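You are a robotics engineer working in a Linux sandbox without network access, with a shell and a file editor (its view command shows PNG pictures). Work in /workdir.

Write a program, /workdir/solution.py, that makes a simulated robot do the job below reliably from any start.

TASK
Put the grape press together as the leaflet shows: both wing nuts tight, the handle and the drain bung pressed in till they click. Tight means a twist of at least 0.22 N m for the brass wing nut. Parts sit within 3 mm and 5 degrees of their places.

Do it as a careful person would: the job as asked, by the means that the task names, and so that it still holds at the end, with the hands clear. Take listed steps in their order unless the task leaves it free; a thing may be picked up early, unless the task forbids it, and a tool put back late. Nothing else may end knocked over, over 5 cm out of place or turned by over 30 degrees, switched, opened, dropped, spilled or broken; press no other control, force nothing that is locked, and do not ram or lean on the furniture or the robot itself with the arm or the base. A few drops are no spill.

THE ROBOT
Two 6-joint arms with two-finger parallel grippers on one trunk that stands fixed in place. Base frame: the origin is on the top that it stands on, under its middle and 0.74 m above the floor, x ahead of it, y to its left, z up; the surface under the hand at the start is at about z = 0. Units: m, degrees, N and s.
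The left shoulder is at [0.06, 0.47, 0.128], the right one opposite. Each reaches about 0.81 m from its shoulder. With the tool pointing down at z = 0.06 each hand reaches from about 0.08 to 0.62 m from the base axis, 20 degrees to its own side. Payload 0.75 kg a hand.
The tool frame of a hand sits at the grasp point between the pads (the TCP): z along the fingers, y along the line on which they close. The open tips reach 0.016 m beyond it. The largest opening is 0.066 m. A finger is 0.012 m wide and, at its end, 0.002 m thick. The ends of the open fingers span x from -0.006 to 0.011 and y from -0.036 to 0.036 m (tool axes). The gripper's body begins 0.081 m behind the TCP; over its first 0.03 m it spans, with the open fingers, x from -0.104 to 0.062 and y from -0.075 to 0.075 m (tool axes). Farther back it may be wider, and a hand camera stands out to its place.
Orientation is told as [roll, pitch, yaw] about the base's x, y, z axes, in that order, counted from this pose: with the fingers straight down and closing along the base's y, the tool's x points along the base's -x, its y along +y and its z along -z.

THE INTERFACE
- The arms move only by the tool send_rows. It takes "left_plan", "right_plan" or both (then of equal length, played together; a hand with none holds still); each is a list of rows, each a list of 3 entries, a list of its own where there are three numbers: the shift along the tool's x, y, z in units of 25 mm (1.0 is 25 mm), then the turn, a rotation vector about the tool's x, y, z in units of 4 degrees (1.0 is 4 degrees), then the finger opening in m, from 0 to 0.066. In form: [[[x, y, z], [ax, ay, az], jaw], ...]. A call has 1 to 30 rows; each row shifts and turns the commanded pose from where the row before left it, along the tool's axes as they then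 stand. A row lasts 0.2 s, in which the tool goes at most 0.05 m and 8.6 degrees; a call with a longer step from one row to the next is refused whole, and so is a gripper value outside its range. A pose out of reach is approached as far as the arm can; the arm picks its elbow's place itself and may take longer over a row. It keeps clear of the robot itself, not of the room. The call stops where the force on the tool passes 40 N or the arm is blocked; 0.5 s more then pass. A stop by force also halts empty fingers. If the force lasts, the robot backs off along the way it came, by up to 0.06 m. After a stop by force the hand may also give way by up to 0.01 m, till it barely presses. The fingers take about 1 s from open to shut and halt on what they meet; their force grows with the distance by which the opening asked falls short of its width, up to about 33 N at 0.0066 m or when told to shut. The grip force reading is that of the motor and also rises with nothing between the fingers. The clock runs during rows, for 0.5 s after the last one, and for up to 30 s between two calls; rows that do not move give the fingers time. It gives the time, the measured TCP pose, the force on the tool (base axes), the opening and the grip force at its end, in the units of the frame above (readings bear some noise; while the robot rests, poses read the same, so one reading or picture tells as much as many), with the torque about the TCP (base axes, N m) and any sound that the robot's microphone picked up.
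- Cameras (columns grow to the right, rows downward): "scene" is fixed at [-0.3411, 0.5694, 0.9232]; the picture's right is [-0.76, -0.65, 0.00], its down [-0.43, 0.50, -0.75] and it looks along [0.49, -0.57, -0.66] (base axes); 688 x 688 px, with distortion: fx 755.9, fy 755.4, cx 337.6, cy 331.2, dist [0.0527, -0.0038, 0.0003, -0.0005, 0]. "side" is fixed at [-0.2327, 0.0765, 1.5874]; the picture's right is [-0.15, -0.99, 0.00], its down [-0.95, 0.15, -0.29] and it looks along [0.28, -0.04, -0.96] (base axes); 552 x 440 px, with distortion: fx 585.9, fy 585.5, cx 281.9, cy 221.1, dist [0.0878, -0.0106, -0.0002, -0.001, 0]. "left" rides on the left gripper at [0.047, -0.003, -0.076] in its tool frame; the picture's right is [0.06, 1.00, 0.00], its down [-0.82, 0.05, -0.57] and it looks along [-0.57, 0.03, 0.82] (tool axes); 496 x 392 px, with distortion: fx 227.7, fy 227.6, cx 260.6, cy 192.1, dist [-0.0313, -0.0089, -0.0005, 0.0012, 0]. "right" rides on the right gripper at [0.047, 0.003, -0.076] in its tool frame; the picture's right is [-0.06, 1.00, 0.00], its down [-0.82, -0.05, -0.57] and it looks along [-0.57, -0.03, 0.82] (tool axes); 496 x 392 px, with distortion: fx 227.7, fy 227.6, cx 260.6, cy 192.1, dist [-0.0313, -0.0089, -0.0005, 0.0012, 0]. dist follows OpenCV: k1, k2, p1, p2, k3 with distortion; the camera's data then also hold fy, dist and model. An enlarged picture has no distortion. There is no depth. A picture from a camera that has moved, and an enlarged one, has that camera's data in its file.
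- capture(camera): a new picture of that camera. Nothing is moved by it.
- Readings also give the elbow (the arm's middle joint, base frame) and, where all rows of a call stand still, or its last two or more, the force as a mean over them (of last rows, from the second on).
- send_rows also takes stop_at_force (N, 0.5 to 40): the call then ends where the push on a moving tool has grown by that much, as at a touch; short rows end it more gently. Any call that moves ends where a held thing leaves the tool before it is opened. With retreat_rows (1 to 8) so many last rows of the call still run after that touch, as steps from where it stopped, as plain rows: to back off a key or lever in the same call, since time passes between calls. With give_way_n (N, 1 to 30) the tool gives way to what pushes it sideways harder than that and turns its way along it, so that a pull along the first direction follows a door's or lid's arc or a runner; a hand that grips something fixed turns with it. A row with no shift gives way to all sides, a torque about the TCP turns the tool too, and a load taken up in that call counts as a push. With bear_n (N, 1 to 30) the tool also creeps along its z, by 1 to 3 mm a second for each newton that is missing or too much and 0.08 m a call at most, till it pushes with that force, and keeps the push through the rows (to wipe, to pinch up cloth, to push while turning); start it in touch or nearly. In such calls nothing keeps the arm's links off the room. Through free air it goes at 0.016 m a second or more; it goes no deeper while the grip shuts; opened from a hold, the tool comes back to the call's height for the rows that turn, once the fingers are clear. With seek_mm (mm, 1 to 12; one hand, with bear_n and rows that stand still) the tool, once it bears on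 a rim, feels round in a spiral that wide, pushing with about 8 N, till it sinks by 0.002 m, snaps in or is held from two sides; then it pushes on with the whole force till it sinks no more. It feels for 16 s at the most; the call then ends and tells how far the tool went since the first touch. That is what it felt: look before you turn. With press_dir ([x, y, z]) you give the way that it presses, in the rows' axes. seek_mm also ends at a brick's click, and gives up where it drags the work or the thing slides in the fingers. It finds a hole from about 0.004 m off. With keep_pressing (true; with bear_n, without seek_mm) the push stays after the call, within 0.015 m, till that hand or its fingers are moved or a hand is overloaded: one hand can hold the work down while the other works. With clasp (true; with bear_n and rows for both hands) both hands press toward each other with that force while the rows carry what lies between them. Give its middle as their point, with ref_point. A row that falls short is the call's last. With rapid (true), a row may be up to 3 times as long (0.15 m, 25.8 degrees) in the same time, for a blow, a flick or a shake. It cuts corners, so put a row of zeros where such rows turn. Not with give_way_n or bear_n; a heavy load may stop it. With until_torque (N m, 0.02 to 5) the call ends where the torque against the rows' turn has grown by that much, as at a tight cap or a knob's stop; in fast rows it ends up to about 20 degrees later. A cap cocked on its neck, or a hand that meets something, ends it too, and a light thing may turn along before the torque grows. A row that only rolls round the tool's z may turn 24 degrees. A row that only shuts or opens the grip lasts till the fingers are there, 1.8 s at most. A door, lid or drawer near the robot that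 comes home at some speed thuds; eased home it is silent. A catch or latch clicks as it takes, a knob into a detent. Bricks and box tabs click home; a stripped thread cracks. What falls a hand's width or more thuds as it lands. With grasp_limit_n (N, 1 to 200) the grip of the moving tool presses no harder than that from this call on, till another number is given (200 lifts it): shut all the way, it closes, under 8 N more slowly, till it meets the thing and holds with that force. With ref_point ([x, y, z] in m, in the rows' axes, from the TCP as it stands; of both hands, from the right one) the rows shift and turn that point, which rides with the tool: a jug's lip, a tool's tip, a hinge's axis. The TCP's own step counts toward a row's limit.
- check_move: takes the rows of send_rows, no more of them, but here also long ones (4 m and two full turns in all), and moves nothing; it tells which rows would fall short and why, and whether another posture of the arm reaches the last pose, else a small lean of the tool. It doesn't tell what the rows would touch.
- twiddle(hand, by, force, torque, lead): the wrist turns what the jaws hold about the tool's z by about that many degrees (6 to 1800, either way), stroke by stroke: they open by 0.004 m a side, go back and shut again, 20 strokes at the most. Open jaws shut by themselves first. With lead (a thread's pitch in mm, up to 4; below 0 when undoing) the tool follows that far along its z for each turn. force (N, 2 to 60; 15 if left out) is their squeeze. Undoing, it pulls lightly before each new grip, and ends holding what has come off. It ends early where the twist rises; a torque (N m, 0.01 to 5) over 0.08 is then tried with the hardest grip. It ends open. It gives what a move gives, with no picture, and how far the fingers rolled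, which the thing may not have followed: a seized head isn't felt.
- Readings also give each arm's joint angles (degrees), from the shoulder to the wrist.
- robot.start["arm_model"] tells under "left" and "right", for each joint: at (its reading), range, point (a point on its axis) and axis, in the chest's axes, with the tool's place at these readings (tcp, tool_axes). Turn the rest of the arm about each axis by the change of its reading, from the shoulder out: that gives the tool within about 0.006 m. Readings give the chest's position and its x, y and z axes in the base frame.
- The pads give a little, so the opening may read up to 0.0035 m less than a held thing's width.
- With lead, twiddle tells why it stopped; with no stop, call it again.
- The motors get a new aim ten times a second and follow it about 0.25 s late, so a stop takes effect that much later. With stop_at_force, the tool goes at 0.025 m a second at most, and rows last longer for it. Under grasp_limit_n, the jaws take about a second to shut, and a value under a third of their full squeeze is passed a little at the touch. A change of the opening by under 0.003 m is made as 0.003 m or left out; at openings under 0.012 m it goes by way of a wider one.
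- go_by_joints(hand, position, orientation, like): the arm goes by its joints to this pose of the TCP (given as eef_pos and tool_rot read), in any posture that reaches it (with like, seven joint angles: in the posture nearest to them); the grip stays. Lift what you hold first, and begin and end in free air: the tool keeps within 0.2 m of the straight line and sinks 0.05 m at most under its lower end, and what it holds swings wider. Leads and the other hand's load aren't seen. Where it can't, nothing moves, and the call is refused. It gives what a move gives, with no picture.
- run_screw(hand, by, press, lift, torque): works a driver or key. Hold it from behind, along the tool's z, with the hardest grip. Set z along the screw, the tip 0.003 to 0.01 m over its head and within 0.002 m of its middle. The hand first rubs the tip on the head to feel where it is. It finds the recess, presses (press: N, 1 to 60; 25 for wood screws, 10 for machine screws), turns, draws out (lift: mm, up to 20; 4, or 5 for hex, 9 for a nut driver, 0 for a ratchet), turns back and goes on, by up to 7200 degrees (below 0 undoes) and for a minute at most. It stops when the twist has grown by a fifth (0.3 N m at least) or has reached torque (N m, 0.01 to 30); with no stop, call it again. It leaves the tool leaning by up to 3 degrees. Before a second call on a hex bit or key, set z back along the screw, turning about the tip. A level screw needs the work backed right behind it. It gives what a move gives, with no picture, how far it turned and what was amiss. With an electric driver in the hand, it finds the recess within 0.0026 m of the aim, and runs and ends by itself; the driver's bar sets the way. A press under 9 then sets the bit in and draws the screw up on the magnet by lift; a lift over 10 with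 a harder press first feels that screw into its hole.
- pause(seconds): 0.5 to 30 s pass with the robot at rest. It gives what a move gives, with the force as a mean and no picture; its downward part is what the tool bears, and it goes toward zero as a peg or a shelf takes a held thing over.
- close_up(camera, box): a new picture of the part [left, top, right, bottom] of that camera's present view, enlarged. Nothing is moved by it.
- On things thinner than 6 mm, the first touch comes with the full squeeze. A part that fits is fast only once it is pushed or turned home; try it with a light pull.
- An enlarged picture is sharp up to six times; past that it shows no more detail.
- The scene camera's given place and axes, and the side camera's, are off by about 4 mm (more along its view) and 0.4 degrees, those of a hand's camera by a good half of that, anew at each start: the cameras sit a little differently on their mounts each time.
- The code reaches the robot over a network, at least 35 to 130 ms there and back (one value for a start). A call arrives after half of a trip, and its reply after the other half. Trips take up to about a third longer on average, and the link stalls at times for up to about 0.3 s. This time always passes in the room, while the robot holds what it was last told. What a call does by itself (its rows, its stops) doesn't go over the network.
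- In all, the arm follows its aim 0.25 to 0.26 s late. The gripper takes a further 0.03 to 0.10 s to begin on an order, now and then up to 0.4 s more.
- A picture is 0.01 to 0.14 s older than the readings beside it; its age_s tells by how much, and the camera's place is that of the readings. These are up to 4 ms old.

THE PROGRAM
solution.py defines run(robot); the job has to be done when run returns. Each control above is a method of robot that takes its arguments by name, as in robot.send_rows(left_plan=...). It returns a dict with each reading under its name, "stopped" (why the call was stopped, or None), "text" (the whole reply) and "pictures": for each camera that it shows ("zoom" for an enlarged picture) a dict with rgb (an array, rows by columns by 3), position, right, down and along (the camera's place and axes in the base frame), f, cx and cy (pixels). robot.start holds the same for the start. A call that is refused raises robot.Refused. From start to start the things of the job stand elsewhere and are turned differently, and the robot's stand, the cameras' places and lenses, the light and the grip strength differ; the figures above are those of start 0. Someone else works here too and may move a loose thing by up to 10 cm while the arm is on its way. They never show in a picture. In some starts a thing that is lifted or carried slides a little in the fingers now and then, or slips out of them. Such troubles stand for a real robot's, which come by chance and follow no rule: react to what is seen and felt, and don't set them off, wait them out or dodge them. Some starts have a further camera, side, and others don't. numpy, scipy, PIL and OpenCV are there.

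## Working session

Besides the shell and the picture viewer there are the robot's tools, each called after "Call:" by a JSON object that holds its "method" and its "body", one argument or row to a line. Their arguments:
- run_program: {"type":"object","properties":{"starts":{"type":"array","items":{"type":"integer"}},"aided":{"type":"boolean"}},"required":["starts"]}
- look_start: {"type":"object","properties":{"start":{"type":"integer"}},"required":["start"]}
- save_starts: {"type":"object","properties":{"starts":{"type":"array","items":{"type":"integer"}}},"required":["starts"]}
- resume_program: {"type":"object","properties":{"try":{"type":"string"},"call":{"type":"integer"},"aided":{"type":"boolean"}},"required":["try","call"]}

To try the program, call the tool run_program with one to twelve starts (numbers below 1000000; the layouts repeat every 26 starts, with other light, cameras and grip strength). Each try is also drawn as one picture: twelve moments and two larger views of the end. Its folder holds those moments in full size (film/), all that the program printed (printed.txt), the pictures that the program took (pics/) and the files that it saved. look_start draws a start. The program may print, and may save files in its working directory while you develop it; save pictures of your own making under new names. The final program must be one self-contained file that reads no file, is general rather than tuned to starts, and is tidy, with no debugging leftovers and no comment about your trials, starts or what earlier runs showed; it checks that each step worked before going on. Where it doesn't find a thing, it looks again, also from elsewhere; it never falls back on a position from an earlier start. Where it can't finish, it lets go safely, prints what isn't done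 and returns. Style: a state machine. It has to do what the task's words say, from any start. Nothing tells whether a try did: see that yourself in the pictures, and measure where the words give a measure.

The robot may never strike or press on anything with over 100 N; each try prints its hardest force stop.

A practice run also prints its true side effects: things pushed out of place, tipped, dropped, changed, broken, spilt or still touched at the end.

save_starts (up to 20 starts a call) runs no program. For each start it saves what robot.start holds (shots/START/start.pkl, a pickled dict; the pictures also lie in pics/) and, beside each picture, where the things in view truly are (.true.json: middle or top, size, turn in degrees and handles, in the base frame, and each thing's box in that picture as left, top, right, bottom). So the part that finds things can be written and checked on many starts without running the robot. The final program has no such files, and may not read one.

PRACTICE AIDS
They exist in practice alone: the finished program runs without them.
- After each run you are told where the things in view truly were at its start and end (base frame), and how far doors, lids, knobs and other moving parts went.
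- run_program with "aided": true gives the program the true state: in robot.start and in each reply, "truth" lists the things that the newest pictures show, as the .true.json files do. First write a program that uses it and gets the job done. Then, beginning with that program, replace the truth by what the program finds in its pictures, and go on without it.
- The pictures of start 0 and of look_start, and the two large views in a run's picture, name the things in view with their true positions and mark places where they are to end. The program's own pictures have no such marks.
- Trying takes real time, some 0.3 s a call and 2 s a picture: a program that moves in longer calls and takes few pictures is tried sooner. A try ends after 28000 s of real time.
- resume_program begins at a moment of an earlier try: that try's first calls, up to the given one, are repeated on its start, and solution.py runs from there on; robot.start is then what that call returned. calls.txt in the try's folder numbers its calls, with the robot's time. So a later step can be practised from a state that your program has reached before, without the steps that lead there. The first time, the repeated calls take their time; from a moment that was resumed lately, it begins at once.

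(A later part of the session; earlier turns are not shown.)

View /workdir/tmp/a.png

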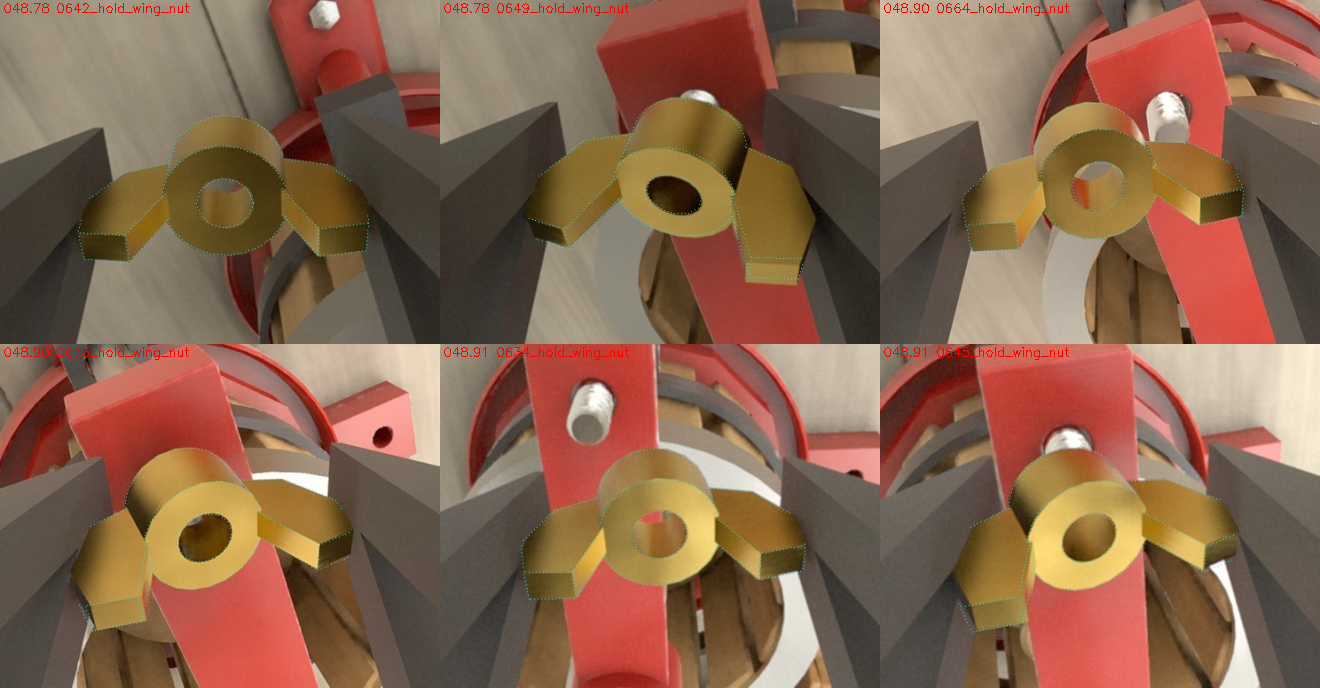

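```bash
cd /workdir && ls && wc -l src/*
```

```text
__pycache__
build.py
core.py
dev.py
dims.py
ed.py
hooks.py
kin0.py
lg
mv.py
mv2.py
pics
py
runs
sb
shots
solution.py
src
start0
tmp
tools_m.py
x_1.py
x_10.py
x_11.py
x_12.py
x_13.py
x_14.py
x_15.py
x_16.py
x_17.py
x_18.py
x_19.py
x_2.py
x_20.py
x_3.py
x_4.py
x_5.py
x_6.py
x_7.py
x_8.py
x_9.py
x_all.py
x_look.py
x_probe.py
x_set.py
x_steps.py
x_survey.py
   118 src/a_geom.py
   145 src/b_mesh.py
   254 src/c_parts.py
   340 src/d_vision.py
   347 src/e_arm.py
   173 src/f_space.py
   184 src/g_find.py
   139 src/h_cell.py
   192 src/i_plan.py
   221 src/j_hands.py
   507 src/k_job.py
  2620 total
```

```bash
cd /workdir && cat src/c_parts.py
```

```text
# ---------------------------------------------------------------- the parts (sizes in mm)

POST_Y, SLOT_RADIUS, DECK_Z = 94.0, 58.0, 30.1
SLEEVE_Z, SHOULDER_Z, STUD_Z = 62.0, 158.3, 188.0
DRAIN_X, SPOUT_Z = -106.0, 21.7
SLOT_ANGLES = [(15 + 30 * k) * DEG for k in range(12)]
STAVE_LENGTH, SLOT_FLOOR_Z, RACK_FLOOR_Z = 115.7, 12.0, 8.0
BAR_Z, SPINDLE_Z, SQUARE_Z = 39.0, 73.0, 87.0
POCKETS = [(x, y) for x in (-46, 0, 46) for y in (-26, 26)]
PINCH, TIP = np.array([3.0, 0, 10.0]), np.array([2.2, 0, 16.0])
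X, Y, Z = np.eye(3)


class Grip:
    """The tool's pose in a part's frame, with the part's width there and the opening that clears it.

    `cost` rates the grip, and `fits` tells whether it is firm enough to fit the part with, or only to carry it.
    """

    def __init__(self, point, closing, along, tilt, width, opening, cost=0.0, fits=True, pinch=PINCH):
        axes = np.stack([np.cross(closing, along), closing, along], 1) @ rot_y(-tilt * DEG)
        self.T, self.pinch = pose(np.asarray(point) * MM, axes) @ pose(-pinch * MM), pinch * MM
        self.width, self.opening, self.cost, self.fits = width * MM, opening * MM, cost, fits
        self.release, self.mass = min(self.opening, self.width + 9 * MM), 0.0
        self.widths = max(1 * MM, self.width - 4.5 * MM), self.width + 2 * MM

    def at(self, T):
        """The same grip with the tool at another pose."""
        grip = copy.copy(self)
        grip.T = T
        return grip


class RoughGrip(Grip):
    """A grip at a slant, for a small part in an awkward place.  The part may turn as the fingers shut."""

    def __init__(self, point, closing, along, tilt, width, opening, cost):
        super().__init__(point, closing, along, tilt, width, opening, cost, False, PINCH + 2.5 * Z)
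        self.widths = 3 * MM, self.opening - 4 * MM


def presses(height, x=0, tilts=(-15, -8, 0, 8, 15, 25, 35)):
    """Ways to set the shut fingertips on a part's top; leaning, they touch it with one corner."""
    return [Grip((x, 0, height), closing, -Z, tilt, 0, 0, abs(tilt) / 30, pinch=TIP + X * 5 * np.sign(tilt))
            for closing in ((X, Y, -X, -Y) if x else (X, Y)) for tilt in tilts]


class Kind:
    """A sort of thing: its looks, its bulk, the poses it rests in and the ways to hold it.

    `turns` tells how often it looks the same in one turn about its z axis; 0 stands for round.
    It is set down in the first of its `rests`, or tipped from that by `set_down`.
    """

    def __init__(self, name, pieces, solids, turns, rests=(np.eye(4),), mass=0.0, centre_z=0.0, grips=(),
                 set_down=np.eye(4), presses=()):
        self.name, self.mesh, self.solids, self.turns, self.rests = name, in_mm(*pieces), solids, turns, rests
        self.mass, self.centre, self.grips, self.presses, self.set_down = mass, Z * centre_z * MM, grips, presses, set_down
        for grip in grips:
            grip.mass = mass
        a, b = (self.mesh.corners[self.mesh.edges[:, k]] for k in (0, 1))
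        points = np.vstack([np.linspace(u, v, 2 + int(norm(v - u) / 0.007)) for u, v in zip(a, b)])
        points = points[np.argsort(-np.linalg.norm(points - self.centre, axis=1))]
        points = points[np.unique(np.round(points / 0.007), axis=0, return_index=True)[1]]
        self.balls = np.column_stack([points, np.zeros(len(points))])
        self.radius = float(np.linalg.norm(points - self.centre, axis=1).max())

    def alike(self, T):
        """The poses that cannot be told from T."""
        count = self.turns or 24
        if not self.turns and abs(T[2, 2]) < 0.7:
            T = T @ flat_pose(0, 0, math.atan2(T[2, 1], T[2, 0]))
        return [T @ flat_pose(0, 0, 2 * math.pi * k / count) for k in range(count)]


def around(count):
    return [rot_z(2 * math.pi * k / count) @ X for k in range(count)]


def base_kind():
    pieces = [lathe([(81.5, 0), (81.5, 20.2), (79.5, 20.2), (79.5, 7.2), (60, 7.2), (60, 0)], RED, 48, closed=True),
              lathe([(72.8, 5), (72.8, DECK_Z)], RED, 12),
              block(43, 32, 0, SPOUT_Z, RED).moved((-100.5, 0, 0)),
              hole(circle(5.1, SPOUT_Z, 16) + (DRAIN_X, 0, 0), RED)]
    slot = hole(oblong(12.1, 23.2, DECK_Z) + (SLOT_RADIUS, 0, 0), RED)
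    pieces += [slot.moved(R=rot_z(a)) for a in SLOT_ANGLES]
    solids = [tube(81.5, 0, 21), tube(72, 0, DECK_Z), box(43, 32, 0, SPOUT_Z, (-100.5, 0)), box(37, 261, 0, 12)]
    for side in (1, -1):
        post = joined(lathe([(9.7, 5), (9.7, SLEEVE_Z)], RED, 16), lathe([(6, 57), (6, SHOULDER_Z)], STEEL, 16),
                      lathe([(4, 155), (4, STUD_Z - 1), (3, STUD_Z)], STEEL, 16))
        pieces += [post.moved((0, side * POST_Y, 0)), block(37, 60.6, 0, 11.3, RED).moved((0, side * 100.3, 0))]
        solids += [tube(r, 0, z, at=(0, side * POST_Y)) for r, z in ((9.7, SLEEVE_Z), (6, SHOULDER_Z), (4, STUD_Z))]
    return Kind("base", pieces, solids, 1)


def stave_kind():
    grips = [Grip((0, 0, STAVE_LENGTH - 8), closing, -Z, tilt, width, width + 14, cost + abs(tilt - 8) / 40)
             for closing, width, cost in ((X, 12, 0), (Y, 23, 0.4)) for tilt in (-8, 0, 8, 16, 24, 32)]
    grips += [Grip((0, 0, STAVE_LENGTH - depth), closing, -Z, tilt, width, width + 14, 0.5, False, PINCH + 2 * Z)
              for closing, width in ((X, 12), (Y, 23)) for tilt, depth in ((50, 12), (70, 25), (90, 35), (-60, 20))]
    rings = [oblong(9.2, 20.2, 0, 0.05), oblong(12, 23, 2.2, 1.4), oblong(12, 23, STAVE_LENGTH - 1.4, 1.4),
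             oblong(9.2, 20.2, STAVE_LENGTH, 0.05)]
    lying = pose((-58 * MM, 0, 6 * MM), rot_y(90 * DEG)), pose((0, 58 * MM, 11.5 * MM), rot_x(90 * DEG))
    return Kind("stave", [loft(rings, OAK)], [box(12, 23, 0, STAVE_LENGTH)], 2, (np.eye(4), *lying),
                mass=0.025, centre_z=STAVE_LENGTH / 2, grips=grips, presses=presses(STAVE_LENGTH))


def rack_kind(full):
    pieces = [block(136, 97, 0, RACK_FLOOR_Z, OAK)] + [block(29.7, 36.8, 4, 28, OAK).moved((*at, 0)) for at in POCKETS]
    if full:
        pieces += [block(12, 23, RACK_FLOOR_Z, RACK_FLOOR_Z + STAVE_LENGTH, OAK, 1.5).moved((*at, 0)) for at in POCKETS]
    return Kind("rack", pieces, [box(136, 97, 0, RACK_FLOOR_Z), box(122, 89, 0, 28)], 2, centre_z=40 if full else 14)


def hoop_kind():
    pieces = [lathe([(69.5, 0), (69.5, 16), (66, 16), (66, 0)], BLACK, 48, closed=True)]
    for side in (1, -1):
        pieces += [block(40, 26, 0, 16, BLACK).moved((side * 88, 0, 0)), hole(circle(6.7, 16, 16) + (side * POST_Y, 0, 0), BLACK)]
    grips = [Grip((87, 0, 14), closing, -Z, tilt, 42, 56, abs(tilt - 5) / 40) for closing in (X, -X) for tilt in (0, 15, 30, 42)]
    by_the_ear = [Grip((101, 0, 11), -Y * np.sign(tilt), -Z, tilt, 26, 40, abs(tilt) / 60) for tilt in (28, 38, 48, 58, -45, -55, -65)]
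    return Kind("eared hoop", pieces, [tube(69.5, 0, 16, 66), box(40, 26, 0, 16, (88, 0)), box(40, 26, 0, 16, (-88, 0))],
                2, mass=0.15, centre_z=8, grips=grips, presses=by_the_ear)


def top_kind():
    pieces = [lathe([(69.5, 0), (69.5, 19), (54.6, 19), (54.6, 16), (66, 16), (66, 0)], TIN, 48, closed=True)]
    grips = [Grip((62, 0, 18), closing, -Z, tilt, 15, 31, abs(tilt - 10) / 40) for closing in (X, -X) for tilt in (0, 12, 24)]
    return Kind("top hoop", pieces, [tube(69.5, 0, 19, 66), tube(69.5, 16, 19, 54.6)], 0,
                mass=0.12, centre_z=12, grips=grips, presses=presses(19, 62))


def follower_kind():
    pieces = [lathe([(47.5, 0), (50.5, 3), (50.5, 14)], OAK, 48), lathe([(15, 5), (15, 83.6)], OAK),
              lathe([(11, 80), (11, 84)], STEEL)]
    grips = [Grip((0, 0, 73), Y, -Z, tilt, 30, 46, abs(tilt - 8) / 40) for tilt in (-10, 0, 10, 20, 30, 40)]
    return Kind("follower", pieces, [tube(50.5, 0, 14), tube(15, 0, 84)], 0, mass=0.12, centre_z=25, grips=grips,
                presses=presses(84))


def beam_kind():
    pieces = [block(220, 26, BAR_Z, BAR_Z + 16, RED), lathe([(17, 35), (17, 59), (14.5, 62)], RED),
              lathe([(7.5, 0), (7.5, SPINDLE_Z)], STEEL, 16), block(10, 10, 60, SQUARE_Z, STEEL)]
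    pieces += [hole(circle(4.4, BAR_Z + 16, 16) + (side * POST_Y, 0, 0), RED) for side in (1, -1)]
    grips = [Grip((0, 0, 50), Y, -Z, tilt, 34, 52, abs(tilt - 10) / 40, False) for tilt in (-10, 0, 10, 20, 30, 40)]
    grips += [Grip((0, 0, SPINDLE_Z + 9.4 + abs(tilt) / 13), X, -Z, tilt, 10, 26, abs(tilt - 5) / 40)
              for tilt in (-10, 0, 10, 20, 30, 40, 50)]
    return Kind("beam", pieces, [box(220, 26, BAR_Z, BAR_Z + 16), tube(17, 35, 62), tube(8, 0, SQUARE_Z)], 2,
                (np.eye(4), pose(Z * 12 * MM)), mass=0.3, centre_z=46, grips=grips, presses=presses(BAR_Z + 16, 72))


def nut_kind():
    wing = [(8.5, 1), (16, 4.1), (20.3, 13), (19.4, 21.1), (12.9, 22.1), (8.5, 10.9)]
    wing = loft([np.array([(x, y, z) for x, z in wing]) for y in (2.2, -2.2)], BRASS)
    pieces = [lathe([(9.3, 0), (9.3, 11)], BRASS), hole(circle(4.2, 11, 12), BRASS), wing, wing.moved(R=rot_z(math.pi))]
    grips = [Grip((0, 0, 13), X, -Z, tilt, 40.4, 54, abs(tilt) / 4, pinch=7 * Z) for tilt in (0, 4, -4)]
    grips += [Grip((0, 0, 14), X, -Z, tilt, 40.4, 54, 1 + abs(tilt) / 10, pinch=8 * Z) for tilt in (12, 20, -12, -20)]
    grips += [Grip((0, 0, 15), X, -Z, tilt, 40.4, 56, 1, False) for tilt in (-30, 30)]
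    grips += [Grip((0, 0, 7.5), Y, -Z, tilt, 18.6, 30, 0.5, False, PINCH + 3.5 * Z) for tilt in (0, 20, -25)]
    grips += [RoughGrip((0, 0, height), rot_z(side * slant * DEG) @ X, -Z, tilt, width, width + 14, cost)
              for slant, height, width, cost in ((13, 14, 40, 1.5), (34, 8.5, 34, 3), (56, 8, 22, 2), (73, 8, 19, 1.5))
              for side in (1, -1) for tilt in (0, -30, 30)]
    return Kind("wing nut", pieces, [tube(9.3, 0, 11), box(40.4, 4.4, 3, 22)], 2, mass=0.03, centre_z=9, grips=grips)


def handle_kind():
    barrel = lathe([(5.3, 8), (8.2, 20), (9.2, 44.1), (7.2, 52.3), (3.1, 54.3)], OAK, 16)
    pieces = [loft([oblong(23.8, 23.8, 0), oblong(23.8, 23.8, 27.8), oblong(20.2, 20.2, 30)], BLACK),
              hole(oblong(10.5, 10.5, 0), BLACK).moved(R=rot_x(math.pi))]
    pieces += [barrel.moved((0, 0, 19.8), rot_y(side * 90 * DEG)) for side in (1, -1)]
    grips = [Grip((0, 0, 14), Y, -Z, tilt, 24, 40, abs(tilt - 5) / 40) for tilt in (-10, 0, 10, 20, 30)]
    grips += [Grip((end * 30, 0, 19.8), rot_x(roll * DEG) @ Z * end * side, rot_x(roll * DEG) @ -Y, tilt * side, 16.8, 26,
                   abs(tilt) / 60, False, PINCH + 2.5 * Z)
              for end in (1, -1) for side in (1, -1) for roll, tilt in ((20, 0), (18, 12), (0, 0), (0, 25))]
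    edge = Y * 12 * MM
    return Kind("handle", pieces, [box(24, 24, 0, 30), box(108, 17, 11, 29)], 2,
                (np.eye(4), pose((0, 18 * MM, 12 * MM), rot_x(90 * DEG))), mass=0.08, centre_z=18, grips=grips,
                set_down=pose(-edge, rot_x(18 * DEG)) @ pose(edge), presses=presses(30))


def bung_kind():
    pieces = [lathe([(9, 12), (9, 30), (7, 32)], OAK), lathe([(4, 0), (5, 2.2), (5, 14)], OAK, 16)]
    grips = [Grip((0, 0, 25), Y, -Z, tilt, 18, 34, cost, True, PINCH + 3.5 * Z)
             for tilt, cost in ((-45, 0), (-38, 0), (-55, 0.4), (30, 1.2), (38, 1.5), (48, 2.5))]
    grips += [Grip((0, 0, 22), Y, -Z, tilt, 18, 32, 0.3, False, PINCH + 2 * Z) for tilt in (-120, -90, -65, 60, 90, 115)]
    grips += [RoughGrip((0, 0, height), rot_x(side * slant * DEG) @ Y, X, tilt, width, width + 16, cost)
              for slant, height, width, cost in ((20, 22, 23, 1.5), (42, 22, 27, 3), (68, 18, 32, 3), (90, 16, 32, 1.5))
              for side in (1, -1) for tilt in (0, -30, 30)]
    return Kind("bung", pieces, [tube(9, 12, 32), tube(5, 0, 12)], 0,
                (pose((-20 * MM, 0, 9 * MM), rot_y(90 * DEG)),), mass=0.005, centre_z=20, grips=grips,
                presses=presses(32, tilts=(-35, -25, -12, 0, 12, 25)))


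def cradle_kind():
    pieces = [block(164, 52, 0, 6, OAK)]
    for x in (66, -66):
        pieces += [block(20, 44, 3, 48, OAK).moved((x, 0, 0))] + [block(20, 8, 45, 54, OAK).moved((x, y, 0)) for y in (18, -18)]
    return Kind("cradle", pieces, [box(164, 52, 0, 6), box(20, 44, 0, 54, (66, 0)), box(20, 44, 0, 54, (-66, 0))], 2, centre_z=20)


def leaflet_kind():
    slope = pose(R=rot_y(28 * DEG))
    return Kind("leaflet", [block(2, 421, 0, 292, PAPER).moved(R=slope[:3, :3])],
                [box(40, 431, 0, 297, (15, 0)).moved(slope), box(160, 431, 0, 30, (80, 0))], 1, centre_z=100)


BASE, STAVE, RACK, FULL_RACK, HOOP, TOP = base_kind(), stave_kind(), rack_kind(False), rack_kind(True), hoop_kind(), top_kind()
FOLLOWER, BEAM, NUT, HANDLE, BUNG, CRADLE = follower_kind(), beam_kind(), nut_kind(), handle_kind(), bung_kind(), cradle_kind()
LEAFLET = leaflet_kind()
BLOCK = Kind("block", [block(40, 40, 0, 20, OAK), hole(circle(5.3, 20, 16), OAK)], [box(40, 40, 0, 20)], 4, centre_z=10)


class Seat:
    """A place in the press: the part's pose in the base's frame, and the heights over it at which the part may catch.

    Where a part is not put all the way down in one go, the first stretch ends at the height `free`.
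    It is brought to a halt `over` the first of those heights.
    """

    def __init__(self, name, kind, x, y, z, yaw, gates, free=None, over=8):
        self.name, self.kind, self.T = name, kind, flat_pose(x * MM, y * MM, yaw, z * MM)
        self.slide = 0.0 if free is None else (free - z) * MM
        self.gates = [(gate - z) * MM - self.slide for gate in gates]
        self.clicks = kind in (HANDLE, BUNG)
        self.lift = self.gates[0] + over * MM


STAVE_TOP_Z, BEAM_Z = SLOT_FLOOR_Z + STAVE_LENGTH, SHOULDER_Z - BAR_Z
SLOTS = [Seat(f"stave {k + 1}", STAVE, SLOT_RADIUS * math.cos(a), SLOT_RADIUS * math.sin(a), SLOT_FLOOR_Z, a, [DECK_Z])
         for k, a in enumerate(np.take(SLOT_ANGLES, [2, 3, 8, 9, 1, 4, 7, 10, 0, 5, 6, 11]))]
HOOP_SEAT = Seat("eared hoop", HOOP, 0, 0, SLEEVE_Z, 90 * DEG, [STUD_Z, SHOULDER_Z, STAVE_TOP_Z], STAVE_TOP_Z - 5)
TOP_SEAT = Seat("top hoop", TOP, 0, 0, STAVE_TOP_Z - 16, 0, [STAVE_TOP_Z], STAVE_TOP_Z - 8)
FOLLOWER_SEAT = Seat("follower", FOLLOWER, 0, 0, DECK_Z, 0, [STAVE_TOP_Z + 3])
BEAM_SEAT = Seat("beam", BEAM, 0, 0, BEAM_Z, 90 * DEG, [STUD_Z - BAR_Z - 0.5])
NUT_SEATS = [Seat(f"{hand} wing nut", NUT, 0, side * POST_Y, SHOULDER_Z + 16.5, 0, [STUD_Z], STUD_Z - 6.5, over=6)
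             for hand, side in zip(HANDS, (1, -1))]
HANDLE_SEAT = Seat("handle", HANDLE, 0, 0, BEAM_Z + SPINDLE_Z, 90 * DEG, [BEAM_Z + SQUARE_Z])
BUNG_SEAT = Seat("bung", BUNG, DRAIN_X, 0, SPOUT_Z - 9.7, 0, [SPOUT_Z], over=20)


class Thing:
    """One thing on the bench, in a hand or in the press."""

    def __init__(self, kind, T):
        self.kind, self.T, self.seat, self.checked = kind, T, None, None
        self.failures, self.missed = Counter(), 0

    @property
    def centre(self):
        return place(self.T, self.kind.centre)

    def solids(self, T=None):
        return [solid.moved(self.T if T is None else T) for solid in self.kind.solids]
```

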